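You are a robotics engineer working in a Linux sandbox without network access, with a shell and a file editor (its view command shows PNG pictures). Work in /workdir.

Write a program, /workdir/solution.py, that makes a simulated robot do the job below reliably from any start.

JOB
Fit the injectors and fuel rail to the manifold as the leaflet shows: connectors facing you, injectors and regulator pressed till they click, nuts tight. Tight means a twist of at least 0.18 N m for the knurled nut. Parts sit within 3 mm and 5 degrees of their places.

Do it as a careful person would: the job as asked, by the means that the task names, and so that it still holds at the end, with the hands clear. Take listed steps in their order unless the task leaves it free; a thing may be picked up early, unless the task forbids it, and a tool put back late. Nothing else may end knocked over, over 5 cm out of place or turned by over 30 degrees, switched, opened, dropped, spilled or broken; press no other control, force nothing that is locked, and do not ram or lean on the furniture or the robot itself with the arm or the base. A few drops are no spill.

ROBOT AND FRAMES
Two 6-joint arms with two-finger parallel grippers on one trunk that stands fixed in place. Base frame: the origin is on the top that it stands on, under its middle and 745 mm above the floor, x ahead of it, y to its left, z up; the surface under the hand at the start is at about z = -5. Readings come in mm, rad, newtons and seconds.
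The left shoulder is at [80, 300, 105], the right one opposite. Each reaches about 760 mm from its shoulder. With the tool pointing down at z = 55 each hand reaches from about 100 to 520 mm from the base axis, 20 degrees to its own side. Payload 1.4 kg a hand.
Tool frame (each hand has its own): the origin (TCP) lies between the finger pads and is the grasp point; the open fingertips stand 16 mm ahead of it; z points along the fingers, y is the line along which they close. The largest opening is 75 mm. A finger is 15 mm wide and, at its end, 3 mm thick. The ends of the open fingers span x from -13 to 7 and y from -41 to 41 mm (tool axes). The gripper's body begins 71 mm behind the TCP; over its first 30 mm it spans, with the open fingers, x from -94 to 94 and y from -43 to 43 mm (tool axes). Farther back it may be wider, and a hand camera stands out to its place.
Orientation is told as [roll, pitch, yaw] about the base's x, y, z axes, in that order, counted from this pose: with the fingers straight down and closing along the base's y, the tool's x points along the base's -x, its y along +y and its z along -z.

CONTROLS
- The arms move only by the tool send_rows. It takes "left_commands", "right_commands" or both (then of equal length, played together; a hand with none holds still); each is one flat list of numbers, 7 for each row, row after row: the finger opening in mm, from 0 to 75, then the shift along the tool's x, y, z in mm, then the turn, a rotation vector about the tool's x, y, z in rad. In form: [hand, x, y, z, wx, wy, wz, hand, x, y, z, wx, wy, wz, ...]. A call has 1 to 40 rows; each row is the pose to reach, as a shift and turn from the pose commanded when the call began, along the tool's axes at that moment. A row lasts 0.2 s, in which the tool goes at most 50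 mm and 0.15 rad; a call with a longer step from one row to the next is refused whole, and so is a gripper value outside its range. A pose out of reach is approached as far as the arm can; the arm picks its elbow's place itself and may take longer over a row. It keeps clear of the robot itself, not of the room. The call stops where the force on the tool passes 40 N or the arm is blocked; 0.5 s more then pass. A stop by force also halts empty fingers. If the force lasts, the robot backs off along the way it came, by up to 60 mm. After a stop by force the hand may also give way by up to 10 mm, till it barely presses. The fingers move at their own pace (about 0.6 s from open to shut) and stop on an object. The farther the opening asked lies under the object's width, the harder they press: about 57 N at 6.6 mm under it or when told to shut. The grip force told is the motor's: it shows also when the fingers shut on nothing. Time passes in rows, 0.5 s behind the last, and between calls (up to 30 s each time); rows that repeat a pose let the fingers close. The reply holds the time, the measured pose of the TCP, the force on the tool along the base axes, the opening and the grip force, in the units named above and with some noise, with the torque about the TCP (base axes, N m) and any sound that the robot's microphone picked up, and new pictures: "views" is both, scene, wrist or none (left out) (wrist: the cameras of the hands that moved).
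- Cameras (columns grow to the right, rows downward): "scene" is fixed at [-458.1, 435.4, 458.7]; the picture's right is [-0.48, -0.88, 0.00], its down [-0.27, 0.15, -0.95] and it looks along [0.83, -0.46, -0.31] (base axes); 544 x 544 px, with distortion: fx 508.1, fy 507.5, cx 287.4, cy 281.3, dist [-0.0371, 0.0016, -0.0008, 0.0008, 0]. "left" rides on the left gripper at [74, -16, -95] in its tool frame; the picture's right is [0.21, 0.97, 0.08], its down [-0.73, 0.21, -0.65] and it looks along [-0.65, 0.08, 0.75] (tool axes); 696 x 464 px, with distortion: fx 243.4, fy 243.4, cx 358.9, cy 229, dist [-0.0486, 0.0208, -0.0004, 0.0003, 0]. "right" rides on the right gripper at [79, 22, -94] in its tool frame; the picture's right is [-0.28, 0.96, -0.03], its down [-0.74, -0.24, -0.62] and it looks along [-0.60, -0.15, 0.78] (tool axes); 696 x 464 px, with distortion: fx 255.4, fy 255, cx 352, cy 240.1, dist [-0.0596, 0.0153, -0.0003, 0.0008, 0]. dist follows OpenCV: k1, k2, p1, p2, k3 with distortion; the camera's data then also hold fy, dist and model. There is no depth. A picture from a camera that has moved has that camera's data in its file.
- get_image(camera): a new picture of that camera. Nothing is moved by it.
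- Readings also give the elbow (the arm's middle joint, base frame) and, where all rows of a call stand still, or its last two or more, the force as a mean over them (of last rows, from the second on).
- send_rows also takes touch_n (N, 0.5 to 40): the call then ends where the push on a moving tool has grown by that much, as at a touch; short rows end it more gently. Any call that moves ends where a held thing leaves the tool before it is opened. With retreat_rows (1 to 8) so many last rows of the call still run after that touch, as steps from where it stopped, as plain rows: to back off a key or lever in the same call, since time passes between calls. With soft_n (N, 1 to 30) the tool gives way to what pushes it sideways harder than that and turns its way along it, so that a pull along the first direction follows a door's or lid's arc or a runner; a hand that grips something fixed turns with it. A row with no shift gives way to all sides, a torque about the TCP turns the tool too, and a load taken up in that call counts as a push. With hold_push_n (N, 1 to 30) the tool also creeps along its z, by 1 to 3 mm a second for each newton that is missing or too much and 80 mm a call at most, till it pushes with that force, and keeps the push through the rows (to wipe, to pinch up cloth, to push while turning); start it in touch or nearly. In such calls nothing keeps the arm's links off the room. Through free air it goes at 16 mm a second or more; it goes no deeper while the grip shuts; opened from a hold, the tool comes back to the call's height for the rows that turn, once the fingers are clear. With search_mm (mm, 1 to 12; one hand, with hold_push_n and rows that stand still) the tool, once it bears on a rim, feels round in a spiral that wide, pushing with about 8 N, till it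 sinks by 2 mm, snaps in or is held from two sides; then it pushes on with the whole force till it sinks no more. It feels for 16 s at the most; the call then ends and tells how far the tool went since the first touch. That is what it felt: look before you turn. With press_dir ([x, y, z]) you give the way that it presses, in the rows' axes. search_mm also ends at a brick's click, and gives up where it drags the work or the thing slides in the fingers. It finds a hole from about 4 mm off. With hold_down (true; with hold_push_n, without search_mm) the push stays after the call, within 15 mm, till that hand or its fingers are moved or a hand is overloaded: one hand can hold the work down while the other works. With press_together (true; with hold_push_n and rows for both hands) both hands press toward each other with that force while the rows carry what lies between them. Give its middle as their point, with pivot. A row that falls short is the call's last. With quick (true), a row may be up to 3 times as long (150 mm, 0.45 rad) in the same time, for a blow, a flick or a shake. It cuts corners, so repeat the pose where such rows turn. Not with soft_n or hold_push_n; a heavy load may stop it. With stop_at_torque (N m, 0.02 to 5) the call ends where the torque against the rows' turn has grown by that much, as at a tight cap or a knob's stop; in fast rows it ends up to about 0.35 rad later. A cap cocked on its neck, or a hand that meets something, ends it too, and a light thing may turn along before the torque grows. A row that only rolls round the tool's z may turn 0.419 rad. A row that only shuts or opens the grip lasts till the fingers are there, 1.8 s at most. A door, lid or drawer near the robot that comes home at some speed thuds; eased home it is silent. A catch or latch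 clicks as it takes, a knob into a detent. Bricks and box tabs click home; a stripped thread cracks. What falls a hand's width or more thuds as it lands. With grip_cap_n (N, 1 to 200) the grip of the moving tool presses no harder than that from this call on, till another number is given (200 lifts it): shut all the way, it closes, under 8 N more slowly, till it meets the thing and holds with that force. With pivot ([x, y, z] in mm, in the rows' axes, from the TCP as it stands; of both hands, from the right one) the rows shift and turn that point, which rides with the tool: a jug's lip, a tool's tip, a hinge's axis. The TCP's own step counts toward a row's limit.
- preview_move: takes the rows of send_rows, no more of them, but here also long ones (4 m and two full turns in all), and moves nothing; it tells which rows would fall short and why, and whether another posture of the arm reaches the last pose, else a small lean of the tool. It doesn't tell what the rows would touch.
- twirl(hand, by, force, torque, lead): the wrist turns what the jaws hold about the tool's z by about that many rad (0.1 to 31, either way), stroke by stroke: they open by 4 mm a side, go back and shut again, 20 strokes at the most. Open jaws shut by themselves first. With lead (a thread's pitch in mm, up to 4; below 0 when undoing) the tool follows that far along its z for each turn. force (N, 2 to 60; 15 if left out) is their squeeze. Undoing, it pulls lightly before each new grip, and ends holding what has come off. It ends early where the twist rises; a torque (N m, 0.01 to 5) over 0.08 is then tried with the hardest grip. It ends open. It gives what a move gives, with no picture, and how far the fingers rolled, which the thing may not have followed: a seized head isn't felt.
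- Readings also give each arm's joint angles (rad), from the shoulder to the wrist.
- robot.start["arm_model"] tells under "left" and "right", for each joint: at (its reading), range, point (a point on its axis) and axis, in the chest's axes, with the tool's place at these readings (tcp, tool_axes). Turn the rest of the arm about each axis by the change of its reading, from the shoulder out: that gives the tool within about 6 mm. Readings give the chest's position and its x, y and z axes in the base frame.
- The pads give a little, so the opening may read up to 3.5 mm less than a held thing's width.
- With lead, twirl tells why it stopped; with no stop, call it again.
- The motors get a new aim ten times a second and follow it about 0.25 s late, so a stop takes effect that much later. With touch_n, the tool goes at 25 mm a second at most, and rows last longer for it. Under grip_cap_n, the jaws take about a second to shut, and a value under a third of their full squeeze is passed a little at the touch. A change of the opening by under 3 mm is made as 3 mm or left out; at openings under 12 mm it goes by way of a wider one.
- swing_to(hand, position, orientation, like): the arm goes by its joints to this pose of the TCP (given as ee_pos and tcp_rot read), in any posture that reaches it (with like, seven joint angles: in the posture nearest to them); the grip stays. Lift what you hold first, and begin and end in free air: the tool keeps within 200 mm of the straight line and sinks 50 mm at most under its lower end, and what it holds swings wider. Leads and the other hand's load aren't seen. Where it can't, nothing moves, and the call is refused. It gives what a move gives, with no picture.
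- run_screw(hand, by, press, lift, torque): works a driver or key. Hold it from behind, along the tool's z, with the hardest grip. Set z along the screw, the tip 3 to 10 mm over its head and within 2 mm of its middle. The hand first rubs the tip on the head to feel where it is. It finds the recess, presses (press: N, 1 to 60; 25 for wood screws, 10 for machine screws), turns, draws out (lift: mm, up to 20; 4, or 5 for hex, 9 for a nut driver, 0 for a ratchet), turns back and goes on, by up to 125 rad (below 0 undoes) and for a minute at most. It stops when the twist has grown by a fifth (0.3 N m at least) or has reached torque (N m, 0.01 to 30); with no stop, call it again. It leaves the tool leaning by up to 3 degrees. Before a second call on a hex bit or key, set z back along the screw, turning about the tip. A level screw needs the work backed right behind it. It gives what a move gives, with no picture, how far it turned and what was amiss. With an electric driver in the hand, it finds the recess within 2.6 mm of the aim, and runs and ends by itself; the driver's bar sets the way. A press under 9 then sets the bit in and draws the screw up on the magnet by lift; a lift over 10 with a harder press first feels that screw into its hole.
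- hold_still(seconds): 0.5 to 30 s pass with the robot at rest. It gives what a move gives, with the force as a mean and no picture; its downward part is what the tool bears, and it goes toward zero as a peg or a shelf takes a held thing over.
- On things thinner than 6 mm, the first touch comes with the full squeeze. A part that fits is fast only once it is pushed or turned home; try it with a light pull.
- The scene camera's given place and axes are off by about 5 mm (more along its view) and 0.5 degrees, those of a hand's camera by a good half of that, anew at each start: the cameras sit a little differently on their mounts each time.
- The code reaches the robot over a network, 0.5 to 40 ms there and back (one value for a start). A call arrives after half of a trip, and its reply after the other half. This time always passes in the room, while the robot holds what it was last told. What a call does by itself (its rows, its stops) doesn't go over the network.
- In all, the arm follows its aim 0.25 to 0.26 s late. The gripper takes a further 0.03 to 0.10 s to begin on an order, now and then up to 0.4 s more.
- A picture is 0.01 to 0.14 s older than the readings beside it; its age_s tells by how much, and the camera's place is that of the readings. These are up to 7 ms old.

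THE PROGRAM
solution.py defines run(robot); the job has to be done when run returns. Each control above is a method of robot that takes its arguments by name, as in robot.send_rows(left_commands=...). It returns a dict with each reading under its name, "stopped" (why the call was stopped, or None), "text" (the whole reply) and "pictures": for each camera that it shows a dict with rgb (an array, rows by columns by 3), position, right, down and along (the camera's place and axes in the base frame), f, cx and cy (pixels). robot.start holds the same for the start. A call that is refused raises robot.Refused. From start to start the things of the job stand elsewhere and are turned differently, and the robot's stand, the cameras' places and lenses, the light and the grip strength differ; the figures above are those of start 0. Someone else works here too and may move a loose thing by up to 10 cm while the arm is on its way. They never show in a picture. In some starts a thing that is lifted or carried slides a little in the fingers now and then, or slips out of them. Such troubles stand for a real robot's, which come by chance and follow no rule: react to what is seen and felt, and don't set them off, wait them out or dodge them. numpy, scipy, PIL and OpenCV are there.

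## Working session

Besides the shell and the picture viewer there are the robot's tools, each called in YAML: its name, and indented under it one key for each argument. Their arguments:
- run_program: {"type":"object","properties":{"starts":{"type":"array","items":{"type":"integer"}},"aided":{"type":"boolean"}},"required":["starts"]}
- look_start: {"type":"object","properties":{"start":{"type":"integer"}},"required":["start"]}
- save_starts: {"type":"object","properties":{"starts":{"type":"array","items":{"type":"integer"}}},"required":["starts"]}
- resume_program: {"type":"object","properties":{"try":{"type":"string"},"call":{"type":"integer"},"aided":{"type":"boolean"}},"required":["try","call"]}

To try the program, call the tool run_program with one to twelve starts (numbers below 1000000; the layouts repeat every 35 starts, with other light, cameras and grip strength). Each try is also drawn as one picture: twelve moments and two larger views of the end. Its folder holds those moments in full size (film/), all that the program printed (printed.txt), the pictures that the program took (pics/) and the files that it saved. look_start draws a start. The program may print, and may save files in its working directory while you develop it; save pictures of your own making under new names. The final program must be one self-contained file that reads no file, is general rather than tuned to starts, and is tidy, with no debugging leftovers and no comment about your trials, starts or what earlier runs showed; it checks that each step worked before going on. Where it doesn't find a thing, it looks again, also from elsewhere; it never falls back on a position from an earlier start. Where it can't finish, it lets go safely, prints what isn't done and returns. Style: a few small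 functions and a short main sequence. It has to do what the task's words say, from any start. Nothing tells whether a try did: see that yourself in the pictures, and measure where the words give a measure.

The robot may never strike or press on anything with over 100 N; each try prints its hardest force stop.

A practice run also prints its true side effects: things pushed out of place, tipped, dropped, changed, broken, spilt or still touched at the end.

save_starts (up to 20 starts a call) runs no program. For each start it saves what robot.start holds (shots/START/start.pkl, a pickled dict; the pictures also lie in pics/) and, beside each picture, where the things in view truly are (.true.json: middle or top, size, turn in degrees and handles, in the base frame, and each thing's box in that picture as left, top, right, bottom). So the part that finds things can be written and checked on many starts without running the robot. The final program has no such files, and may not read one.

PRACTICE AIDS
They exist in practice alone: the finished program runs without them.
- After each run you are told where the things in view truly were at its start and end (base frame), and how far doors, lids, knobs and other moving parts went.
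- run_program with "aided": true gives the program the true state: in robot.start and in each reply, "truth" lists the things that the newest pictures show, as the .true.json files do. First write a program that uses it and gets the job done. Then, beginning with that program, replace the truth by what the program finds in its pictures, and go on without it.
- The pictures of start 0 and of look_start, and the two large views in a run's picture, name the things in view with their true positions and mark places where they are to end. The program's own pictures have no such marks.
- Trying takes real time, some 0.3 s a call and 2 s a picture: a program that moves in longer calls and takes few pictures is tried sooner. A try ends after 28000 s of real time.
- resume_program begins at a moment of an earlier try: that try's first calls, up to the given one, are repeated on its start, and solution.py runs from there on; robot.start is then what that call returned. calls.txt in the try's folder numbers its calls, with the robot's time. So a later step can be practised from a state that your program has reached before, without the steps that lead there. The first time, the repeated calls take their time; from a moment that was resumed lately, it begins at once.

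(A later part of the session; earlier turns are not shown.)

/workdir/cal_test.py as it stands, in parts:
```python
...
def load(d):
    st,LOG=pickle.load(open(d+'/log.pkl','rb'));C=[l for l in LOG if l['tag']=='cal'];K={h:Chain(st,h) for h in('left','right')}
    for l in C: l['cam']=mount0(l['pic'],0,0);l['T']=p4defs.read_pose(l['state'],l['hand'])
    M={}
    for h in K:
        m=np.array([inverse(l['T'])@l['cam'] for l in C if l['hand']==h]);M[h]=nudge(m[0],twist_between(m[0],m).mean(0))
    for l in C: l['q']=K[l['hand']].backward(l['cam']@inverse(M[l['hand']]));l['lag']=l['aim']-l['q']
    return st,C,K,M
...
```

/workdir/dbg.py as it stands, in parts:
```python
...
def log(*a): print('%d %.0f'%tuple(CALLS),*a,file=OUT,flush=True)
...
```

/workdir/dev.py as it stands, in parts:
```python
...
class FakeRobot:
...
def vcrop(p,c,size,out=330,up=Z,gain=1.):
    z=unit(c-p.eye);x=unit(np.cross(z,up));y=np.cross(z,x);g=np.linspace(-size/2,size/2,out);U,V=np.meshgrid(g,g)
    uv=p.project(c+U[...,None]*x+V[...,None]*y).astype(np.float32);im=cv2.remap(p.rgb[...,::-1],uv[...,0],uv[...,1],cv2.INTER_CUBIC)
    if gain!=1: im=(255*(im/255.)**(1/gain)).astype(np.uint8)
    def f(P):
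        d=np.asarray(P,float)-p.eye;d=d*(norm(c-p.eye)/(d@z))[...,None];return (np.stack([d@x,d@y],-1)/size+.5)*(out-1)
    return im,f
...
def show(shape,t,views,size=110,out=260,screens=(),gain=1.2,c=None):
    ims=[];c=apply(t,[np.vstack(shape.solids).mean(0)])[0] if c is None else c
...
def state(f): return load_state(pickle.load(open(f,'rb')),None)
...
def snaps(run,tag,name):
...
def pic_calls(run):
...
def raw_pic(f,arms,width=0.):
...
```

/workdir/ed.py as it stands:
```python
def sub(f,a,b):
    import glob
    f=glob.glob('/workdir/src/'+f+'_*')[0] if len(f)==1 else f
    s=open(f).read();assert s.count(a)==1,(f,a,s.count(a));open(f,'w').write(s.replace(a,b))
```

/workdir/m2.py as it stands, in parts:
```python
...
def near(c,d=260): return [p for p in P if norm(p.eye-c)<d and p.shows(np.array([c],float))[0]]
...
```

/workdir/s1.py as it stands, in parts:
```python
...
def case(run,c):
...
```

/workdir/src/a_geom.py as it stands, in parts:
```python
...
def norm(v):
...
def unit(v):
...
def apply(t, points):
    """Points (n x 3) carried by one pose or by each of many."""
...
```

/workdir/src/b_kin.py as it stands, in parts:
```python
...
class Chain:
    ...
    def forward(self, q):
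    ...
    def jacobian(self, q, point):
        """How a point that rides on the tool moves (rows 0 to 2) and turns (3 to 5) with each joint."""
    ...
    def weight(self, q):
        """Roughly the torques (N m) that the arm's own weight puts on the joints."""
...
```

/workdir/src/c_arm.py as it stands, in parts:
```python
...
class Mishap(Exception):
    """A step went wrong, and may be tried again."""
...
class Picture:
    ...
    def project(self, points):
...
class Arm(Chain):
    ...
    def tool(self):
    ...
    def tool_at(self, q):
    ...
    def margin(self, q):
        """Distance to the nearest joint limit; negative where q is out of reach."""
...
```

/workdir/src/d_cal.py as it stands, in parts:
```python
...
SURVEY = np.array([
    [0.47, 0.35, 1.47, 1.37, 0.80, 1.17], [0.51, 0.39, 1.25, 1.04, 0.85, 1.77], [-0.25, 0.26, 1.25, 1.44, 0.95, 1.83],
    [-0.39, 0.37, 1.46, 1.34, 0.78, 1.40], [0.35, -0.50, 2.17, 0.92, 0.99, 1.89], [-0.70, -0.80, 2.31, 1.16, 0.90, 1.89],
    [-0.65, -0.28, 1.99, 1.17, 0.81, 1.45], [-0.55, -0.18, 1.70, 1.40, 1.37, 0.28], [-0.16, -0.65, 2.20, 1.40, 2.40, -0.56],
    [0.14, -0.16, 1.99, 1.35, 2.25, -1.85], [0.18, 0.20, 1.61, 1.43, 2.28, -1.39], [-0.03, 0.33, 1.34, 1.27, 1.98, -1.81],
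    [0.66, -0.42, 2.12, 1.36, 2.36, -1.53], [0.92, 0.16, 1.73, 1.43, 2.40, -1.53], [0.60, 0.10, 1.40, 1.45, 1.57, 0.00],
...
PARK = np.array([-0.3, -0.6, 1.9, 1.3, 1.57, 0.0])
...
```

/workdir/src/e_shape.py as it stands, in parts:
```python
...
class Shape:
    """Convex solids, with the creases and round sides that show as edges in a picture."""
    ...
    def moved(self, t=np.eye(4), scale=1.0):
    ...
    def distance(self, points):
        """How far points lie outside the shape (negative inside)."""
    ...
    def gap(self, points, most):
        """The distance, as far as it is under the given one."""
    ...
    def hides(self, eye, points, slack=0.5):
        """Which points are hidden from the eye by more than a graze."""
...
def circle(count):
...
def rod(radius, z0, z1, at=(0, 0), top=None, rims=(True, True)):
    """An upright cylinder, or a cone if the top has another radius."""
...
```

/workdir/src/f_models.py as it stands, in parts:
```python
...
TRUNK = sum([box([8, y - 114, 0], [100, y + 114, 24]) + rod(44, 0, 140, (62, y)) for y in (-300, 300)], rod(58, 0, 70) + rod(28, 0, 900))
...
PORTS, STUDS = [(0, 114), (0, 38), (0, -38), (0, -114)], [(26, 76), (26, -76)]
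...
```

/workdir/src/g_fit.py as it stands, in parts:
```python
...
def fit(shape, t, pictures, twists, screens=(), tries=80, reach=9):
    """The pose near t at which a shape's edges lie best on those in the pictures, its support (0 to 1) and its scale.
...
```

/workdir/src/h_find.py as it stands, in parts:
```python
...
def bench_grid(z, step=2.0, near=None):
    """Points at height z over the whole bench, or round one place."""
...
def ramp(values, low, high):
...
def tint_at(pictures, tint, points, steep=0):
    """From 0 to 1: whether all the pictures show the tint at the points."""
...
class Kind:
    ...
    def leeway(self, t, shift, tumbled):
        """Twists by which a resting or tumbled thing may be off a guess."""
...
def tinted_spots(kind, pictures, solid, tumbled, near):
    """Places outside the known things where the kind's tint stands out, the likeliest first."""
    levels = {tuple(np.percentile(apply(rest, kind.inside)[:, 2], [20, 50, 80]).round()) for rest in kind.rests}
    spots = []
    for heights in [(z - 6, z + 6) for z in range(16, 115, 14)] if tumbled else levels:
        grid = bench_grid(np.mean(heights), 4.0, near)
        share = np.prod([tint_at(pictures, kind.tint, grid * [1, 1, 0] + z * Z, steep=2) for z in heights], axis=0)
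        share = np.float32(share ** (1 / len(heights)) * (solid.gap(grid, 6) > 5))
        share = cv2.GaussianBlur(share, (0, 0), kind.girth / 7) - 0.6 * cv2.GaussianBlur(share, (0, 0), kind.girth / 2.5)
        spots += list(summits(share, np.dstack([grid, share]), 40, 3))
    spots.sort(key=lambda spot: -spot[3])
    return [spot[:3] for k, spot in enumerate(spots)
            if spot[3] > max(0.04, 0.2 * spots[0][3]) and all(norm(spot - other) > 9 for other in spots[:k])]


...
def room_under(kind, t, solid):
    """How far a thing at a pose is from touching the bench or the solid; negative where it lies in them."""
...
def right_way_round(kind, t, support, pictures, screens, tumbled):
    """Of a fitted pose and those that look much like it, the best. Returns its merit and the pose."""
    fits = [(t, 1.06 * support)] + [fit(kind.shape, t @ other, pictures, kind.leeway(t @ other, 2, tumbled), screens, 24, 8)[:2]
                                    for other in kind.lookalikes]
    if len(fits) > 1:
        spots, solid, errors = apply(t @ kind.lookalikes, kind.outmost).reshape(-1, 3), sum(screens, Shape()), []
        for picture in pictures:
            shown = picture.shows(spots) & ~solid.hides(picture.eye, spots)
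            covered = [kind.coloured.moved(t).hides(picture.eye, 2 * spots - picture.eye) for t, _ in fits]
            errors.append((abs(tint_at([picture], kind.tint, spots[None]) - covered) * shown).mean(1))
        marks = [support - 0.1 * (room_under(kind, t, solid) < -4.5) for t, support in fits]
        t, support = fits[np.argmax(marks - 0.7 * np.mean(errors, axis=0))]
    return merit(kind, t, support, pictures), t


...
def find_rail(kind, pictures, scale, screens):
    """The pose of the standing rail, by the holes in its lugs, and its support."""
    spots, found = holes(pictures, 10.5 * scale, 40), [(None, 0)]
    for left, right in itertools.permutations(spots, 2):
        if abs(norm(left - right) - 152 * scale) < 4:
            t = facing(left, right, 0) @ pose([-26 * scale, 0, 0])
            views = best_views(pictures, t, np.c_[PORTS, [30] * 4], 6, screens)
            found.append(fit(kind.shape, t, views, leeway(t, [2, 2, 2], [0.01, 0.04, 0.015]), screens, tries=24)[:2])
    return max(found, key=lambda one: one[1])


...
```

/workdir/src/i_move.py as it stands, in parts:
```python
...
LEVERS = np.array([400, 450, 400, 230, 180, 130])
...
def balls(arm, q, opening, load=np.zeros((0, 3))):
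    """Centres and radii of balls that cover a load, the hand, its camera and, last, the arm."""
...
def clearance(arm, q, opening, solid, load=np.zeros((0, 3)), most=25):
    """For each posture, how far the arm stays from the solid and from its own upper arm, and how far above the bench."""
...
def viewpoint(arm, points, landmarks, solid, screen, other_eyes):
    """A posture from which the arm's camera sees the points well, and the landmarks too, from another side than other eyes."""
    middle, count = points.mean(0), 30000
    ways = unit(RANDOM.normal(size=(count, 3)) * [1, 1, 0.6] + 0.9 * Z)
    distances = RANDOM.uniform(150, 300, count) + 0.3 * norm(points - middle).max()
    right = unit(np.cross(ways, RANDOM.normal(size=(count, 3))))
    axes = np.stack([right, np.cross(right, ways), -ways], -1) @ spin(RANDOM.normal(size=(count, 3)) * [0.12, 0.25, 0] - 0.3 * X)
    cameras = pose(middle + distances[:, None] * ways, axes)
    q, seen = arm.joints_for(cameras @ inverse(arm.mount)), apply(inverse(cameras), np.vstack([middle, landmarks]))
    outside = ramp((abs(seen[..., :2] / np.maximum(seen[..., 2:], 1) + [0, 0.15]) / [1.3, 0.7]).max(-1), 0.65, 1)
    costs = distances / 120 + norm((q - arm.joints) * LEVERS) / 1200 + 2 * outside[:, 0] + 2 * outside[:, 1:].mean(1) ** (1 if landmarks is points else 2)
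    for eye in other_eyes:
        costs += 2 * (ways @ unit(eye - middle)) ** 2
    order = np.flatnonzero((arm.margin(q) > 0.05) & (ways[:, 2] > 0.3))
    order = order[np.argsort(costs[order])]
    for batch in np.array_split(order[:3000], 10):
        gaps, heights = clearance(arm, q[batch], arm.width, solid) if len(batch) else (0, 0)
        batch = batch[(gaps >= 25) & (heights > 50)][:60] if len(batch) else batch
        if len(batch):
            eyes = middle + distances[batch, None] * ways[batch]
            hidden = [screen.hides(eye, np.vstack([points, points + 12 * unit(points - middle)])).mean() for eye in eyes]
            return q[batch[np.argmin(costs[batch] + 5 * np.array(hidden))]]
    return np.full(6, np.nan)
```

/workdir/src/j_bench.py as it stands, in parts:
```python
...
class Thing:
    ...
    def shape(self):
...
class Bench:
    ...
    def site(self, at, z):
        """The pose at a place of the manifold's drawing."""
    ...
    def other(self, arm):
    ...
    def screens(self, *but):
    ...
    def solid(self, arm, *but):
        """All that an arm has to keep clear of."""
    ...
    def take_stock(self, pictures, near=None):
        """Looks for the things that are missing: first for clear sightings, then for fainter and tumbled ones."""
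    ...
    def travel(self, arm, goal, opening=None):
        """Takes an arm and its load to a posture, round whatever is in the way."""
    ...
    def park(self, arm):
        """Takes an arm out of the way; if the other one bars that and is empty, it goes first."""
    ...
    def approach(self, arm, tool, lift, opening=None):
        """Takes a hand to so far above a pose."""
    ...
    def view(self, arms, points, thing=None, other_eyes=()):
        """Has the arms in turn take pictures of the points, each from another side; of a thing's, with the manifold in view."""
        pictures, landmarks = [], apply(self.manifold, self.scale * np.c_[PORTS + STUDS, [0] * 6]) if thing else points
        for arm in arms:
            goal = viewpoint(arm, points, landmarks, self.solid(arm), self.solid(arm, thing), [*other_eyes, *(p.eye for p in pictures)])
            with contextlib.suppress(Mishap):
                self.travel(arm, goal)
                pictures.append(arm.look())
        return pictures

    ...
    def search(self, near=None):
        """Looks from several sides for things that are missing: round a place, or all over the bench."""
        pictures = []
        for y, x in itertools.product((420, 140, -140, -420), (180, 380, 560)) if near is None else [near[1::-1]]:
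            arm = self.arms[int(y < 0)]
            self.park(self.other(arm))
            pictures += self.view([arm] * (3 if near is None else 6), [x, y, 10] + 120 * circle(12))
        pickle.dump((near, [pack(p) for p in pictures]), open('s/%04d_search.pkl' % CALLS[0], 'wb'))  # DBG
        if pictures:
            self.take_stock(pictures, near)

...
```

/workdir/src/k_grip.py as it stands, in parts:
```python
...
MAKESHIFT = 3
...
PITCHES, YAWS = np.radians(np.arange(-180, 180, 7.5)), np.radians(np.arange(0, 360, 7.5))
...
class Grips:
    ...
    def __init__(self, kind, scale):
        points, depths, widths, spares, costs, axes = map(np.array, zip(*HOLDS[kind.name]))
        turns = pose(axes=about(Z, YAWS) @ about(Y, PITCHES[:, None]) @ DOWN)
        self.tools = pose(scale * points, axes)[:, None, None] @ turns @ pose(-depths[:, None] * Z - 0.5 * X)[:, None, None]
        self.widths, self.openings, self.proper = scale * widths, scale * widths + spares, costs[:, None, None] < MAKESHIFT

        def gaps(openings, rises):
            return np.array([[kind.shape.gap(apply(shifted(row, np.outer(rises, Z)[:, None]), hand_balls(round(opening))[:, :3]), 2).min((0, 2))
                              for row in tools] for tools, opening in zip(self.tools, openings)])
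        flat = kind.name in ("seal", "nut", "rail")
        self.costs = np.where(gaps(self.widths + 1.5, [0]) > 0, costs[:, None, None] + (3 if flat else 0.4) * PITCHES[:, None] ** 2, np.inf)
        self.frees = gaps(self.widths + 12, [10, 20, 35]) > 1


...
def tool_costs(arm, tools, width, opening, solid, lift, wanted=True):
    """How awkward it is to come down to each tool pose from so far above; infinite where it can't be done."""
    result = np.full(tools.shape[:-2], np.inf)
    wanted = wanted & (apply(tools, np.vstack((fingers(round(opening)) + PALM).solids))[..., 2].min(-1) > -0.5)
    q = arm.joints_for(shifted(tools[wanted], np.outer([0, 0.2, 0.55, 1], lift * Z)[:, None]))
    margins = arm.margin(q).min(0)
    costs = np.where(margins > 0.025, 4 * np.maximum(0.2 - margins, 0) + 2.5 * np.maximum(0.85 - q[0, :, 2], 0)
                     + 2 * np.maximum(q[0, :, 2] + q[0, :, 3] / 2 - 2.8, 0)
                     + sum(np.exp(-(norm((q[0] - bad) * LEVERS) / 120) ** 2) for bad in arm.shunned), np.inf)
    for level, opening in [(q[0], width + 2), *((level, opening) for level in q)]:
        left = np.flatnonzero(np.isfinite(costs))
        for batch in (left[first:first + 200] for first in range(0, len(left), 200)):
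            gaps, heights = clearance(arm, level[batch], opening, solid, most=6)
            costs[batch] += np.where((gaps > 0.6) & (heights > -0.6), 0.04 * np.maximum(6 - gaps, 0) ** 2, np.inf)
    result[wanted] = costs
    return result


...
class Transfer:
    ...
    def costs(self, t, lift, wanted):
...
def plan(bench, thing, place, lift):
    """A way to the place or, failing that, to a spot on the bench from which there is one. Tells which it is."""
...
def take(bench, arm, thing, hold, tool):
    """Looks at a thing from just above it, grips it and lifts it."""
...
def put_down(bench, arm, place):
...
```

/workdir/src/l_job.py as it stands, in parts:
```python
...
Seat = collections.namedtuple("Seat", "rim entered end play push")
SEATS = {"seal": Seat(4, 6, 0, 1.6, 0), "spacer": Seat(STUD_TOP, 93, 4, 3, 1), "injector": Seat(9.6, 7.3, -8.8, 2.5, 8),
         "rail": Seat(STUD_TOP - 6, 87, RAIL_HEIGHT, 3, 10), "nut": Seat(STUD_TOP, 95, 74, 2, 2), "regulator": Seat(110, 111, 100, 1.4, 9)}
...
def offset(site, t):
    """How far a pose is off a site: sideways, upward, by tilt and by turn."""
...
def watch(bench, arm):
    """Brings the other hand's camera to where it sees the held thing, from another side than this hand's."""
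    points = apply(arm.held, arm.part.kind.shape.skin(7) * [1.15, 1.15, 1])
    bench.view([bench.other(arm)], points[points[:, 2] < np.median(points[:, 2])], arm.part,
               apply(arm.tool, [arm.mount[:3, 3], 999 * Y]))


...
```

View /workdir/v/a.png

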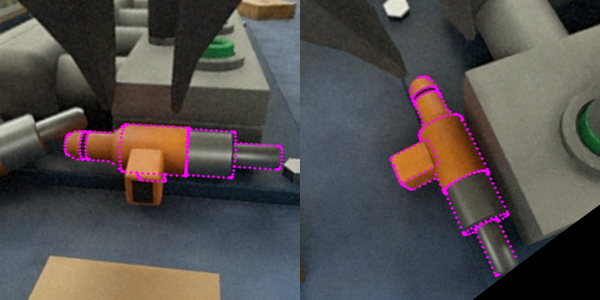

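```bash
cd /workdir && cat > e.py <<'EOF'
from ed import sub
sub('i','''    for eye in other_eyes:
        costs += 2 * (ways @ unit(eye - middle)) ** 2
    order = np.flatnonzero((arm.margin(q) > 0.05) & (ways[:, 2] > 0.3))
    order = order[np.argsort(costs[order])]
    for batch in np.array_split(order[:3000], 10):
        gaps, heights = clearance(arm, q[batch], arm.width, solid) if len(batch) else (0, 0)
        batch = batch[(gaps >= 25) & (heights > 50)][:60] if len(batch) else batch
        if len(batch):
            eyes = middle + distances[batch, None] * ways[batch]
            hidden = [screen.hides(eye, np.vstack([points, points + 12 * unit(points - middle)])).mean() for eye in eyes]
            return q[batch[np.argmin(costs[batch] + 5 * np.array(hidden))]]
    return np.full(6, np.nan)
''','''    costs += sum(2 * (ways @ unit(eye - middle)) ** 2 for eye in other_eyes) + norm((q[:, None] - SURVEY) * LEVERS).min(1) / 400
    order = np.flatnonzero((arm.margin(q) > 0.05) & (ways[:, 2] > 0.3))
    order, least, best = order[np.argsort(costs[order])][:3000], np.inf, np.full(6, np.nan)
    while len(order) and costs[order[0]] + 0.5 < least:
        batch, order = order[:150], order[150:]
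        gaps, heights = clearance(arm, q[batch], arm.width, solid)
        for k in batch[(gaps >= 25) & (heights > 50)][:25]:
            cost = costs[k] + 5 * screen.hides(cameras[k, :3, 3], np.vstack([points, points + 12 * unit(points - middle)])).mean()
            least, best = (cost, q[k]) if cost < least else (least, best)
    return best
''')
sub('j','''                self.travel(arm, goal)
                pictures.append''','''                self.travel(arm, goal, 1)
                pictures.append''')
sub('j','''        """Looks from several sides for things that are missing: round a place, or all over the bench."""
        pictures = []
        for y, x in itertools.product((420, 140, -140, -420), (180, 380, 560)) if near is None else [near[1::-1]]:
            arm = self.arms[int(y < 0)]
            self.park(self.other(arm))
            pictures += self.view([arm] * (3 if near is None else 6), [x, y, 10] + 120 * circle(12))
''','''        """Looks from above for things that are missing: round a place, or all over the bench."""
        everywhere, pictures = [[x, y, 0] for y in range(490, -500, -140) for x in range(150, 600, 140)], []
        for spot in everywhere if near is None else near * [1, 1, 0] + np.vstack([0 * Z, 110 * circle(7)]):
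            arm = self.arms[int((spot if near is None else near)[1] < 0)]
            self.park(self.other(arm))
            pictures += self.view([arm], spot + 150 * circle(12), other_eyes=spot + circle(3))
''')
sub('h','''for z in range(16, 115, 14)] if tumbled else levels:''','''for z in range(10, 115, 13)] if tumbled else levels:''')
sub('h','''        share = np.float32(share ** (1 / len(heights)) * (solid.gap(grid, 6) > 5))
        share = cv2.GaussianBlur(share, (0, 0), kind.girth / 7) - 0.6 * cv2.GaussianBlur(share, (0, 0), kind.girth / 2.5)
''','''        gaps = solid.gap(grid, kind.radius + 9)
        share = np.float32(share ** (1 / len(heights)) * (gaps > 5))
        share = cv2.GaussianBlur(share, (0, 0), kind.girth / 7) - 0.6 * cv2.GaussianBlur(share, (0, 0), kind.girth / 2.5)
        share *= ramp(np.minimum(gaps, grid[..., 2]), kind.radius + 9, 13) ** (0.5 * tumbled)
''')
sub('h','''marks = [support - 0.1 * (room_under(kind, t, solid) < -4.5) for t, support in fits]''','''marks = [support - 0.12 * ramp(room_under(kind, t, solid), -2, -5) for t, support in fits]''')
sub('h','''            found.append(fit(kind.shape, t, views, leeway(t, [2, 2, 2], [0.01, 0.04, 0.015]), screens, tries=24)[:2])
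''','''            t, support, _ = fit(kind.shape, t, views, leeway(t, [2, 2, 2], [0.01, 0.04, 0.015]), screens, tries=24)
            found.append((t, support * (room_under(kind, t, screens[0]) > -6)))
''')
sub('k','''        self.widths, self.openings, self.proper = scale * widths, scale * widths + spares, costs[:, None, None] < MAKESHIFT
''','''        self.widths, self.openings = scale * widths, scale * widths + spares
        self.proper = (costs[:, None, None] < MAKESHIFT) & (PITCHES[:, None] > -0.5) & (PITCHES[:, None] < 1.8)
''')
sub('k','''sum(np.exp(-(norm((q[0] - bad) * LEVERS) / 120) ** 2) for bad''','''sum(2 * np.exp(-(norm((q[0] - bad) * LEVERS) / 150) ** 2) for bad''')
sub('l','''"injector": Seat(9.6, 7.3, -8.8, 2.5, 8)''','''"injector": Seat(9.6, 7.3, -8.8, 5, 8)''')
sub('l','''    bench.view([bench.other(arm)], points[points[:, 2] < np.median(points[:, 2])], arm.part,
               apply(arm.tool, [arm.mount[:3, 3], 999 * Y]))
''','''    poor = [999 * Y] if arm.part.kind.radius < 25 else [999 * X, 999 * Z]
    bench.view([bench.other(arm)], points[points[:, 2] < np.median(points[:, 2])], arm.part, apply(arm.tool, [arm.mount[:3, 3], *poor]))
''')
EOF
cp -r src /workdir/v/src_034 ; PYTHONPATH=. python3 e.py; cat > s5.py <<'EOF'
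from dev import *
b=state('runs/034_start1/s/0605_state.pkl');a=b.arms[1]
for f in('0605','0607','0609','0741','0743'):
    a=state(f'runs/034_start1/s/{f}_state.pkl').arms[1]
    c,r=balls(a,a.joints,a.width);d=norm(c[:,:2]-b.arms[0].base[:2])-r;k=d.argmin();print(b.arms[0].base,d.min(),c[k],a.tool[:3,3],a.forward(a.motors)[:3,3])
EOF
python3 s5.py; grep -h "robot's body" runs/03[2-4]_start*/out.txt | cut -c1-160 | head; for r in runs/03[3-4]_start*; do grep -E "^[0-9]+ [0-9]+ plan.*direct" $r/out.txt; done | awk '{n=$4; for(i=1;i<=NF;i++) if($i=="pitch") p=$(i+1); print n,p}' | sort | uniq -c | awk '{printf "%s:%s(%s) ",$2,$3,$1}'
```

```text
[ 60. 300. 105.] 71.1064486050252 [129.3  268.54 187.06] [157.49 266.37  67.72] [148.43 279.07  71.7 ]
[ 60. 300. 105.] 69.70098386071082 [128.72 270.7  190.39] [157.12 267.13  71.13] [148.06 279.92  75.  ]
[ 60. 300. 105.] 69.61367749171191 [128.72 270.93 191.51] [157.19 267.63  72.27] [148.13 280.41  76.17]
[ 60. 300. 105.] 98.85884550909103 [157.   280.93  75.97] [176.79 270.16  79.66] [168.17 284.23  79.87]
[ 60. 300. 105.] 77.94564856378032 [136.79 286.62  62.41] [156.23 275.1   65.65] [147.07 288.7   67.08]
401 623 !! send_rows None right hand out of reach, approached as far as the arm can: row 1 (row 1: the arm would meet the robot's body; short by 5.0 mm and 0.0 
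injector:-15(1) injector:-53(7) injector:-60(2) injector:-68(4) injector:-75(1) injector:-90(3) injector:38(3) injector:45(20) injector:53(8) injector:60(4) injector:68(3) injector:75(2) nut:-15(10) nut:-22(13) nut:-30(1) nut:-38(1) nut:-53(2) nut:38(1) nut:45(2) rail:-15(1) rail:-22(1) rail:-30(7) rail:-38(1) rail:15(12) rail:22(3) regulator:-68(2) regulator:-75(1) regulator:-82(1) regulator:53(5) regulator:60(1) regulator:68(2) seal:0(45) seal:15(2) seal:45(1) seal:7(4) spacer:-22(9) spacer:-30(11) spacer:-38(3) spacer:-45(1) spacer:45(3) spacer:53(1) 
```

```bash
cd /workdir && cat > s5.py <<'EOF'
from dev import *
b=state('runs/034_start1/s/0802_state.pkl');a=b.arms[0]
c,r=balls(a,a.joints,a.width)
for n,s in zip(['man','leaf','walls','trunk']+[t.kind.name for t in b.things if t is not a.part],b.screens()):
    if s.solids:
        d=s.distance(c)-r;k=d.argmin()
        if d[k]<35: print(n,d[k],len(c)-k,c[k],r[k])
print(c[-7],a.mount[:3,3],offset(b.site(PORTS[3],9.6),a.held))
C,F=pic_calls('034_start1');i=[k for k,x in enumerate(C) if x in(801,802,839,840,875,876) and 'right' in F[k]];print([F[k] for k in i])
ims=[]
for k in i:
    p=raw_pic(F[k],b.arms);im,f=vcrop(p,c[-7],260,480)
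    for cc,rr in zip(c[-11:-6],r[-11:-6]): cv2.circle(im,tuple(f(cc).astype(int)),int(rr*480/260),(255,0,255),1)
    ims.append(im)
cv2.imwrite('v/a.png',np.hstack(ims))
EOF
python3 s5.py
```

```text
man 24.101917009807103 7 [283.7  -93.83  52.97] 20.0
rail 18.380777163602616 7 [283.7  -93.83  52.97] 20.0
injector 17.521947651122105 647 [354.56 -87.01 138.71] 2.710355254030416
spacer 21.37973057757467 657 [ 382.05 -119.71  138.48] 0.6158288206916531
[283.7  -93.83  52.97] [ 82.38 -15.16 -98.72] (np.float64(2.075447796745599), np.float64(7.981218152699924), np.float64(0.009950091516693734), np.float64(0.8987255390211512))Traceback (most recent call last):
  File "/workdir/s5.py", line 9, in <module>
    C,F=pic_calls('034_start1');i=[k for k,x in enumerate(C) if x in(801,802,839,840,875,876) and 'right' in F[k]];print([F[k] for k in i])
        ~~~~~~~~~^^^^^^^^^^^^^^
  File "/workdir/dev.py", line 78, in pic_calls
    C=[int(l.split()[0]) for l in open(f'runs/{run}/calls.txt') if 'get_image' in l]
                                  ~~~~^^^^^^^^^^^^^^^^^^^^^^^^^
FileNotFoundError: [Errno 2] No such file or directory: 'runs/034_start1/calls.txt'
```

View /workdir/v/a.png

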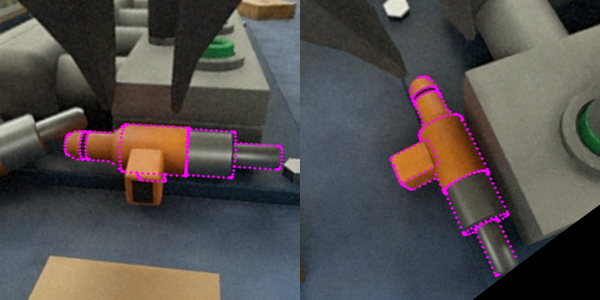

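```bash
cd /workdir && cat > s5.py <<'EOF'
from dev import *
ims=[]
for n,b,k,t,P in snaps('034_start1','sight','injector'):
    if n not in(802,840,876): continue
    a=b.arms[0];c,r=balls(a,P[0].joints,11)
    p=P[1];im=p.rgb[...,::-1].copy()
    for cc,rr in zip(c[-11:],r[-11:]): cv2.circle(im,tuple(p.project(cc).astype(int)),int(rr*250/norm(cc-p.eye)),(255,0,255),1)
    ims.append(cv2.resize(im,None,fx=.75,fy=.75,interpolation=cv2.INTER_AREA))
cv2.imwrite('v/a.png',np.hstack(ims))
EOF
python3 s5.py;  A=793 N=22 ./lg 034_start1 'register|settle'
```

```text
797 1400 settle left 3 [-0.7 0.6 -1.59] [-0.61 -0.4 -2.68 -13.79 0.26 -0.08]
801 1405 register left 0.33 [1.18 1.4 0.87 5.2 -1.06 -2.72]
802 1405 register right 0.45 [1.09 0.87 -0.41 -11.43 -0.48 2.32]
805 1408 settle left 3 [-0.3 0.92 -2.08] [0.59 -4.04 -6.31 -17.97 -1.13 -1.13]
809 1412 settle left 2 [0.41 0.13 0.11] [-1.16 -6.15 -5.35 -8.76 -2.01 -0.7 ]
810 1412 register left 0.37 [-0.68 -0.48 -0.07 0.62 -5.49 0.02]
811 1412 register right 0.46 [-0. 0.39 0.11 -2.76 0.06 -0.72]
813 1414 settle left 2 [0.15 -0.25 0.23] [-2.12 -5.42 -3.71 -9.35 -1.83 0.63]
816 1417 settle left 1 [0.95 -0.88 0.95] [-2.12 -5.42 -3.71 -9.35 -1.83 0.63]
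817 1417 register left 0.36 [0.06 -0.1 -0.16 -0.87 0.63 0.39]
818 1417 register right 0.44 [0.01 0.19 0.09 -1.46 0.02 -0.19]
821 1420 settle left 3 [0.49 1.07 -0.78] [-1.99 -5.12 -4.9 -17.58 -2.74 -2.34]
826 1425 settle left 3 [0.44 0.36 -0.16] [-1.64 -9.65 -4.37 -8.34 -1.06 -1.24]
827 1425 register left 0.37 [0.47 0.24 -0.01 -1.81 4.02 0.31]
828 1425 register right 0.44 [-0.07 0.14 -0.21 -0.64 -0.69 -0.43]
831 1429 settle left 3 [0.24 1.69 -0.86] [-2.57 -8.13 -1.08 -20.08 -0.59 -0.29]
835 1433 settle left 2 [0.72 0.81 0.94] [-2.36 -6.5 -5.86 -10.59 -1.88 -0.14]
839 1436 register left 0.38 [-0.76 -0.34 -0.15 1.61 -1.51 0.24]
840 1436 register right 0.40 [0.85 0.48 0.11 -6.58 -1.55 2. ]
843 1439 settle left 3 [-0.17 0.92 0.13] [-0.98 -0.07 -6.96 -20. -1.73 -5.79]
847 1443 settle left 2 [-1.11 -1.55 0.31] [0.63 -2.34 -6.9 -12.68 -3.67 -5.33]
848 1443 register left 0.38 [1.09 0.83 0.24 1.32 1.9 -0.44]
```

View /workdir/v/a.png

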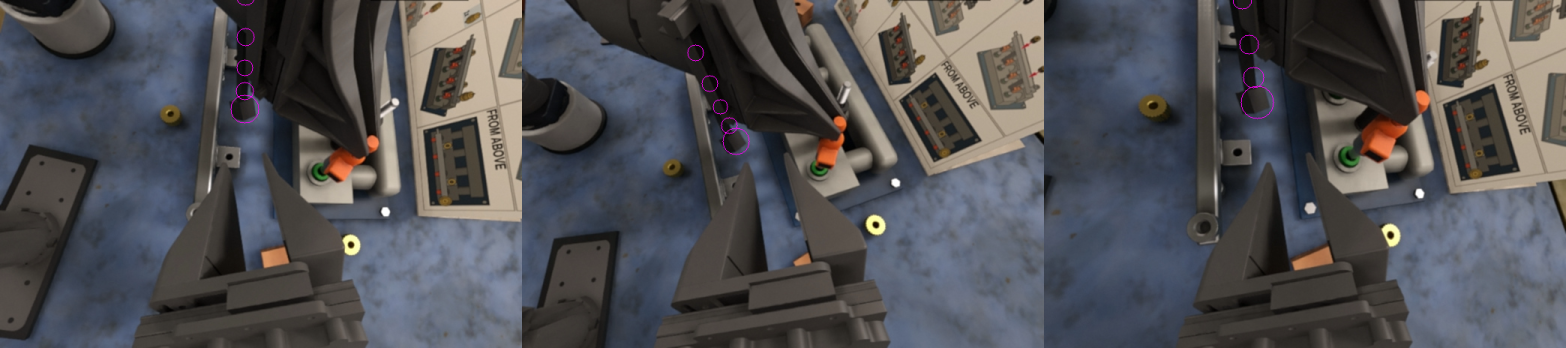

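```bash
cd /workdir && cat > s6.py <<'EOF'
from dev import *
b=state('runs/034_start1/s/0802_state.pkl');A={a.name:a for a in b.arms};D=[]
for run in sorted(glob.glob('runs/03[34]_start*')):
    for f in glob.glob(run+'/s/*_search.pkl')+glob.glob(run+'/s/*_refit.pkl')+glob.glob(run+'/s/*_sight.pkl')+glob.glob(run+'/log.pkl'):
        x=pickle.load(open(f,'rb'));L=x[1] if 'log' in f else x[-1]
        for l in L: D.append(np.r_[int(run.split('start')[1]),l['hand']=='left','sight' in f,l['lag']*1000,A[l['hand']].weight(l['motors'])])
D=np.array(D);np.save('/tmp/lag.npy',D);print(len(D))
for sight in(0,1):
  for j in range(6):
    d=D[D[:,2]==sight];lag,w=d[:,3+j],d[:,9+j];e=np.unique(np.percentile(abs(w),[0,20,40,60,80,95,100]).round(2));o=[]
    for lo,hi in zip(e,e[1:]) if len(e)>1 else [(0,1)]:
        m=(abs(w)>=lo)&(abs(w)<=hi);s=lag[m]*np.where(w[m]<0,-1,1);o.append('%.1f: %.1f/%.1f'%(abs(w[m]).mean(),*np.percentile(s,[8,92])))
    print(sight,j+1,' | '.join(o))
EOF
python3 s6.py
```

```text
2414
0 1 0.0: -6.8/8.4
0 2 2.0: -8.6/10.9 | 4.7: -11.3/13.6 | 6.3: -13.7/15.7 | 7.6: -14.1/15.9 | 9.2: -13.3/18.6 | 10.8: -16.3/27.3
0 3 4.0: -16.2/10.6 | 4.5: -16.9/12.2 | 4.7: -18.2/14.9 | 4.9: -18.1/14.7 | 5.2: -21.0/16.1 | 5.5: -20.6/20.9
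0 4 0.1: -10.2/9.5 | 0.2: -12.1/8.7 | 0.3: -14.0/11.4 | 0.5: -14.9/10.4 | 0.9: -17.8/6.1 | 1.2: -20.5/5.5
0 5 0.0: -9.9/8.5 | 0.1: -11.2/9.2 | 0.2: -12.3/8.7 | 0.3: -12.9/10.5 | 0.3: -14.5/-5.9 | 0.4: -14.8/5.8
0 6 0.0: -11.2/11.2
1 1 0.0: -5.7/7.0
1 2 4.2: -12.6/13.3 | 6.5: -16.7/18.3 | 7.7: -17.5/15.7 | 8.7: -23.0/17.5 | 9.9: -20.6/21.6 | 11.2: -19.2/23.6
1 3 4.3: -16.4/18.4 | 4.6: -22.8/12.6 | 4.8: -25.4/22.3 | 5.0: -24.4/23.1 | 5.4: -23.4/15.5 | 5.7: -15.6/9.9
1 4 0.1: -16.7/11.9 | 0.2: -19.3/24.5 | 0.4: -24.3/9.0 | 0.7: -25.4/12.1 | 1.1: -21.3/4.4 | 1.3: -36.2/0.5
1 5 0.0: -9.1/9.0 | 0.1: -23.7/2.8 | 0.3: -19.5/2.3 | 0.3: -20.1/6.7 | 0.4: -21.3/2.8 | 0.4: -16.6/1.3
1 6 0.0: -12.6/10.9
```

```bash
cd /workdir && cat > s6.py <<'EOF'
from dev import *
b=state('runs/034_start1/s/0802_state.pkl');A={a.name:a for a in b.arms}
np.set_printoptions(precision=1)
for f in sorted(glob.glob('runs/03[34]_start*/log.pkl')):
    L=pickle.load(open(f,'rb'))[1];o=[]
    for h in A:
        l=[x for x in L if x['hand']==h][:16];lag=np.array([x['lag'] for x in l])*1000;m=np.array([x['motors'] for x in l]);w=A[h].weight(m);d=np.diff(np.vstack([PARK,m]),axis=0)
        r=[]
        for j in range(6):
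            k=abs(d[:,j])>.04;T=np.c_[np.sign(d[k,j]),w[k,j]*(j in(1,2,3,4))];c=np.linalg.lstsq(T,lag[k,j],rcond=None)[0];r.append([*c,(lag[k,j]-T@c).std()])
        r=np.array(r).T;o+=[r[0],r[1,1:5]]
    print(f[5:-8],*o)
EOF
python3 s6.py | sed -E 's/ +/ /g'
```

```text
033_start0 [ 4.6 10.3 11.2 5.5 9.6 8.6] [ 0.1 -0.5 -10.2 -3.3] [ 6.4 8.6 10.2 5.5 9.6 6.4] [-0.1 0. -3.7 -8.2]
033_start1 [5.9 7.9 8.7 6. 9.5 6.5] [-0. -0.1 -1.2 -4.4] [6. 5.4 9.3 5.9 8.8 5.9] [ 0.6 -0.5 -4.6 -4.6]
033_start2 [ 2.2 10.4 14.3 0.3 8.7 4.2] [ 0.9 -1.2 -4.2 -8.4] [ 7.1 7.4 12. 6.6 9.7 4.6] [-0.1 0.1 0.5 -4.7]
033_start5 [5.3 4.7 7. 6.3 8.5 9.9] [ 0.8 -0.8 -5. -7.6] [ 5.4 9. 11.1 5.8 7.9 5.5] [ -0.5 0.9 -14.7 -3.3]
033_start6 [3.8 8.7 8.9 5. 6.9 7.1] [ 0. -0.1 -8.2 -7.2] [ 4.5 9.3 13.4 6.5 9.7 7.1] [ 0.3 -0.2 -6.6 -7.1]
033_start7 [ 4. 8.5 10.1 5. 8.9 8. ] [ 0.1 -0.2 -9.6 -7.2] [ 5. 7.9 10.2 6.4 8.2 6.2] [-0. -0.3 -4.2 -5.3]
033_start8 [ 5.2 8.6 10.2 7.4 9.6 5. ] [ 0.1 -1. 6.9 0.9] [ 5.6 6.3 10.1 6.4 9.4 7.5] [ 0.4 -0.8 15.3 -0.5]
034_start1 [5.4 6.3 7.6 4.9 8.9 6.5] [ 0.1 -0.3 -1.8 0.2] [ 6.1 6.5 10.7 6.4 8.7 4.4] [ 0.8 -0.9 -4.1 0.1]
034_start10 [3.8 8.9 9.5 5.6 9. 6.6] [-0.1 -0.4 -7.5 -4. ] [ 4.6 8.4 11.3 5.9 8.2 4.9] [ 0.1 -0.8 0.6 -4.3]
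034_start12 [ 4.4 9.4 10.6 6.9 8.6 7.6] [ 0.3 -0.7 -2.7 -5.4] [5.8 7.7 8.8 6.2 9.7 4.8] [-0.1 -0. -9.2 -3.6]
034_start13 [6.1 7.3 7.1 5. 9.5 9.4] [ 0.4 -0.8 3.4 2.5] [4.3 9.4 8.1 8.2 9.9 7.9] [-0.2 -0.6 -1.1 2.4]
034_start2 [ 2.7 9.4 14.6 2.5 8.8 5. ] [ 0.9 -1.4 -4. -2.8] [ 7. 9.5 14.1 6.1 9.9 7.3] [-0.3 0.2 -0.9 -3.5]
```

```bash
cd /workdir && cat > s7.py <<'EOF'
from dev import *
import re
b=state('runs/034_start1/s/0802_state.pkl');A={a.name:a for a in b.arms};np.set_printoptions(precision=1)
arr=lambda l:[np.array(x.split(),float) for x in re.findall(r'\[([-\d. ]+)\]',l)]
D=[];N=collections.defaultdict(list)
for f in sorted(glob.glob('runs/'+(sys.argv[1] if len(sys.argv)>1 else '03[34]')+'_start*/out.txt')):
    q={};S=[];n=0
    for l in open(f):
        w=l.split()
        if len(w)<4: continue
        if w[2]=='travel': q[w[3]]=arr(l)[0]
        if w[2]=='settle': S.append((w[3],int(w[4]),*arr(l)))
        if w[2]=='grip': kind=w[3]
        if w[2]=='feel':
            h=S[-1][0];a=A[h];d=np.linalg.solve(a.jacobian(q[h],Z),[0,0,-1,0,0,0]);wt=a.weight(q[h]);n+=1
            if n>1: D.append(np.r_[wt,(S[-1][3]-S[-2][3])*np.sign(d)])
        if w[2] in('inspect','MISHAP') and n: N[kind].append((n,abs(wt[3])));n=0
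D=np.array(D)
for k,v in N.items(): print(k,' '.join('%d(%.1f)'%x for x in sorted(v,key=lambda x:x[1])))
for lo,hi in((0,.3),(.3,.7),(.7,1.2),(1.2,2)):
    m=(abs(D[:,3])>=lo)&(abs(D[:,3])<hi);print(lo,m.sum(),D[m,6:].mean(0),D[m,6:].std(0))
EOF
python3 s7.py
```

```text
seal 1(0.0) 1(0.0) 1(0.0) 1(0.0) 1(0.0) 1(0.0) 1(0.0) 1(0.0) 1(0.0) 1(0.0) 1(0.0) 3(0.0) 1(0.0) 1(0.0) 1(0.0) 1(0.0) 1(0.0) 1(0.0) 1(0.0) 1(0.0) 1(0.0) 1(0.0) 1(0.0) 1(0.0) 2(0.0) 1(0.0) 1(0.0) 1(0.0) 1(0.0) 1(0.0) 1(0.0) 1(0.0) 1(0.0) 1(0.0) 1(0.0) 1(0.0) 1(0.0) 1(0.0) 1(0.0) 1(0.0) 1(0.0) 1(0.0) 1(0.1) 1(0.1) 1(0.1) 1(0.1) 1(0.2)
spacer 1(0.5) 1(0.5) 1(0.5) 1(0.5) 1(0.5) 1(0.5) 1(0.5) 1(0.5) 1(0.6) 1(0.6) 1(0.6) 1(0.6) 1(0.7) 1(0.7) 1(0.7) 2(0.7) 1(0.7) 1(0.7) 1(0.7) 1(0.8) 1(0.8) 1(0.9)
injector 1(0.0) 2(0.0) 1(0.0) 1(0.1) 5(0.1) 1(0.1) 1(0.1) 1(0.1) 1(0.1) 5(0.1) 1(0.1) 1(0.1) 1(0.1) 1(0.1) 5(0.1) 4(0.1) 1(0.1) 7(0.2) 1(0.2) 2(0.2) 6(0.2) 1(0.2) 1(0.2) 1(0.2) 2(0.2) 5(0.3) 2(0.3) 2(0.3) 12(0.3) 1(0.3) 1(0.3) 1(0.3) 1(0.4) 1(0.4) 1(0.7) 1(0.8) 1(1.0) 2(1.0) 1(1.1) 1(1.1) 2(1.2) 1(1.2) 1(1.2) 12(1.4)
rail 1(0.0) 1(0.0) 1(0.0) 1(0.1) 1(0.2) 1(0.2) 5(0.4) 1(0.6) 1(0.7)
nut 1(0.2) 2(0.3) 1(0.3) 1(0.3) 1(0.4) 1(0.4) 1(0.4) 1(0.4) 1(0.4) 1(0.5) 1(0.5) 1(0.5) 1(0.5) 1(0.5) 1(0.6)
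regulator 1(0.2) 1(0.2) 1(0.2) 6(0.3) 1(1.3) 1(1.4) 3(1.4)
0 43 [ 0.2 -0.2  0.8  0.8  0.1  0.3] [1.5 2.6 3.3 3.3 3.7 2.2]
0.3 17 [ 0.4 -0.   0.3  0.5 -1.1 -0.5] [1.  2.  2.7 1.9 6.  2.2]
0.7 1 [ 0.6  8.1  6.3  6.9  1.1 -2.9] [0. 0. 0. 0. 0. 0.]
1.2 14 [-0.2  0.6  0.3  3.1  0.1  0.4] [1.8 1.9 2.1 4.4 1.8 3.2]
```

```bash
cd /workdir && cat > s5.py <<'EOF'
from dev import *
b=state('runs/034_start2/s/0401_state.pkl');a=b.arms[1]
for q in a.joints,a.motors:
    c,r=balls(a,q,a.width);d=TRUNK.distance(c)-r;k=d.argmin();print(q,d.min(),len(c)-k,c[k],r[k],clearance(a,q[None],a.width,Shape(),most=99))
print(a.limits.T)
EOF
python3 s5.py
```

```text
[1.48 0.84 1.02 1.45 2.31 1.7 ] 10.85729445862222 3 [ 84.44  26.56 275.6 ] 50.0 (array([99.]), array([29.86]))
[1.48 0.8  1.06 1.41 2.28 1.74] 7.3619198125477965 3 [ 83.03  19.58 283.72] 50.0 (array([99.]), array([35.43]))
[[-2.58 -1.54  0.03 -1.54  0.03 -2.06]
 [ 3.02  2.06  3.05  1.54  3.11  2.06]]
```

```bash
cd /workdir && cat > e.py <<'EOF'
from ed import sub
sub('c','''np.array([4, 6, 6, 5, 5, 4.5]) / 1000, 0.00065''','''np.array([4, 6, 6, 5, 5, 4.5]) / 1000, np.repeat([0.00065, 0.002], 3)''')
sub('f','''rod(58, 0, 70) + rod(28, 0, 900))''','''
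            rod(58, 0, 70) + rod(28, 0, 150) + rod(46, 150, 900))''')
sub('f',"for y in (-300, 300)], \n","for y in (-300, 300)],\n")
sub('i','''    return shape.moved(arm.tool_at(q)) + Shape([centre + 1.25 * radius * ball for centre, radius in zip(centres[-11:], radii[-11:])])
''','''    return shape.moved(arm.tool_at(q)) + Shape([centre + 1.25 * radius * ball
                                                for centre, radius in [*zip(centres[-11:], radii[-11:]), (arm.base + 20 * Z, 100)]])
''')
sub('k','''    """Looks at a thing from just above it, grips it and lifts it."""''','''    """Looks at a thing from just above it and, unless it has shifted, grips it and lifts it."""''')
sub('k','''        raise Mishap(f"the {thing.kind.name} has shifted")
''','''        return
''')
sub('k','''    for _ in range(4):
        direct, arm, hold, tool, goal = plan(bench, thing, place, lift)
        take(bench, arm, thing, hold, tool)
        if direct:
            bench.approach(arm, goal @ tool, lift)
            return arm, goal
        put_down(bench, arm, goal)
''','''    for _ in range(5):
        direct, arm, hold, tool, goal = plan(bench, thing, place, lift)
        take(bench, arm, thing, hold, tool)
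        if arm.part and direct:
            bench.approach(arm, goal @ tool, lift)
            return arm, goal
        if arm.part:
            put_down(bench, arm, goal)
''')
sub('k','''    take(bench, arm, thing, hold, tool)
    put_down(bench, arm, goal)
''','''    take(bench, arm, thing, hold, tool)
    if arm.part:
        put_down(bench, arm, goal)
''')
EOF
PYTHONPATH=. python3 e.py; (python3 s1.py 0 > /tmp/o0 2>&1 & python3 s1.py 1 > /tmp/o1 2>&1; wait); sort /tmp/o0 /tmp/o1 | sed -E 's/array//g; s/\.0?\b//g; s/[(),]//g; s/\. / /g; s/ +/ /g' | cut -c5-200 | grep -E "rail|\[\]|spacer|645"
```

```text
start1 629 injector 6 [142 307 11.] true [144 318 5.] 90 10 found [] 34s
start1 782 injector 6 [243 184 94.] true [255 226 6.] 91 52 found [] 39s
start5 231 rail 6 [287 144 69.] true [260 136 18.] 0 75 found ['rail' [275 142 23.] 0 -106] 5s
start5 307 spacer 6 [ 365 -118 115.] true [ 379 -153 2.] 90 29 found [] 13s
start5 45 rail 6 [250 75 99.] true [260 89 18.] 0 -113 found ['rail' [243 85 24.] 1 67] 6s
start5 649 nut 6 [558 485 89.] true [563 455 1.] 180 41 found [] 47s
start6 207 rail 6 [ 185 -180 24.] true [ 150 -191 24.] 90 -42 found ['rail' [ 158 -197 14.] 89 138] 21s
start6 251 rail 6 [325 364 14.] true [315 367 24.] 90 -28 found ['rail' [323 364 15.] 89 152] 25s
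start6 293 rail 6 [ 183 -151 24.] true [ 192 -129 23.] 0 -53 found ['rail' [ 187 -146 22.] 1 127] 9s
start6 311 rail 6 [ 468 -150 21.] true [ 192 -129 23.] 0 -53 found [] 14s
start6 45 rail 6 [ 238 -190 77.] true [ 189 -181 24.] 90 -90 found [] 22s
start6 572 rail 6 [ 217 -167 106.] true [ 218 -180 23.] 0 130 found ['rail' [ 218 -164 22.] 0 -50] 11s
start6 645 spacer 6 [ 419 -300 111.] true [ 419 -302 32.] 0 38 found ['spacer' [ 417 -302 32.] 0 -118] 1s
start6 786 rail 6 [ 223 -193 94.] true [ 184 -222 24.] 90 -50 found ['rail' [ 190 -230 14.] 89 130] 19s
start6 804 rail 6 [ 513 -142 23.] true [ 184 -222 24.] 90 -50 found [] 12s
start8 355 rail 6 [ 175 -238 22.] true [ 191 -225 25.] 0 -88 found ['rail' [ 174 -235 24.] 1 92] 6s
start8 401 rail 6 [ 175 -239 83.] true [ 187 -214 25.] 0 -86 found ['rail' [ 170 -224 24.] 1 93] 13s
start8 478 spacer 6 [ 421 -246 116.] true [ 347 -254 9.] 90 118 found [] 27s
start8 51 rail 6 [ 180 -142 87.] true [ 186 -111 25.] 0 -67 found ['rail' [ 176 -126 23.] 0 113] 9s
start8 645 nut 6 [409 52 177.] true [409 -33 52.] 180 -13 found ['nut' [398 224 9.] 0 99] 20s
start8 71 rail 6 [466 29 19.] true [ 186 -111 25.] 0 -67 found [] 7s
```

```bash
cd /workdir && python3 s3.py 1:782 5:307 8:478 | sed 's/np.float64//g'; cat > s8.py <<'EOF'
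from s1 import *
rows=[cv2.imread('v/a.png')[:220]]
b,th,near,P,tr=case('034_start8',645);n=len(b.things);scr=b.screens();b.take_stock(P,near);t=b.things[-1]
ims=show(t.kind.shape,t.pose,P,130,220,scr);rows.append(np.hstack(ims))
for r,c in(('034_start5',307),('034_start8',478)):
    b,th,near,P,tr=case(r,c);sol=sum(b.screens(),Shape());S=np.array(tinted_spots(th.kind,P,sol,True,near));print(S[:10].round().tolist())
    ims=[]
    for z in(10,23,36,49,62,75):
        g=bench_grid(z,4.,near);sh=np.sqrt(np.prod([tint_at(P,'dark',g+d*Z,2) for d in(-6,6)],0));im=cv2.cvtColor(np.uint8(np.clip(sh,0,1)*255),8);im[sol.gap(g,6)<=5]=(90,0,0)
        im=cv2.resize(im,(220,220));cv2.circle(im,tuple(((tr[0]-near+190)[1::-1]*220/381).astype(int)),22,(0,0,255),1);ims.append(im)
    rows.append(np.hstack(ims))
cv2.imwrite('v/a.png',np.vstack(rows))
EOF
python3 s8.py | cut -c1-300
```

```text
1:782 injector False spots 3 rank 0 [272.82 218.42  10.67] views 4 worth 0.34 ('like 0.76', 'room 0.8', [(0.19), (0.39), (0.22), (0.2)])
1:782 injector True spots 56 rank 0 [272.82 218.42  10.  ] views 4 worth 0.79 ('like 0.67', 'room 0.9', [(0.47), (0.43), (0.4), (0.39)])
5:307 spacer False spots 38 rank 20 [ 395.46 -168.49   34.33] views 5 worth 0.00 
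5:307 spacer True spots 210 rank 167 [ 375.46 -164.49   23.  ] views 5 worth 0.83 ('like 0.46', 'room -1.2', [(0.53), (0.61), (0.58), (0.54), (0.63)])
8:478 spacer False spots 36 rank 24 [ 354.74 -259.72   33.33] views 6 worth 0.00 
8:478 spacer True spots 173 rank 7 [ 366.74 -235.72   10.  ] views 6 worth 0.15 ('like 0.37', 'room -2.3', [(0.19), (0.19), (0.12), (0.13), (0.24), (0.24)])
627 0    nut [399.1  233.56  11.33] 1.06
627 0 stock seal[ 469. -409.    4.] seal[316. -13.   5.] seal[285. 125.   5.] seal[431. 287.   5.] injector stand[332. 270.  15.] regulator stand[ 350. -353.   10.] injector[204. 197.  11.] injector[ 295. -140.   10.] injector[207. 352.  10.] nut[ 442. -351.   10.] spacer[168. -44.  33.] regulator[ 
[[427.0, -24.0, 49.0], [463.0, -240.0, 36.0], [463.0, -244.0, 23.0], [447.0, 52.0, 49.0], [435.0, 12.0, 49.0], [427.0, -16.0, 36.0], [463.0, -244.0, 10.0], [467.0, -240.0, 49.0], [539.0, -140.0, 62.0], [547.0, -132.0, 75.0]]
[[479.0, -120.0, 49.0], [567.0, -348.0, 36.0], [567.0, -352.0, 23.0], [439.0, -128.0, 88.0], [479.0, -104.0, 36.0], [467.0, -120.0, 62.0], [315.0, -268.0, 10.0], [367.0, -236.0, 10.0], [451.0, -124.0, 75.0], [487.0, -156.0, 49.0]]
```

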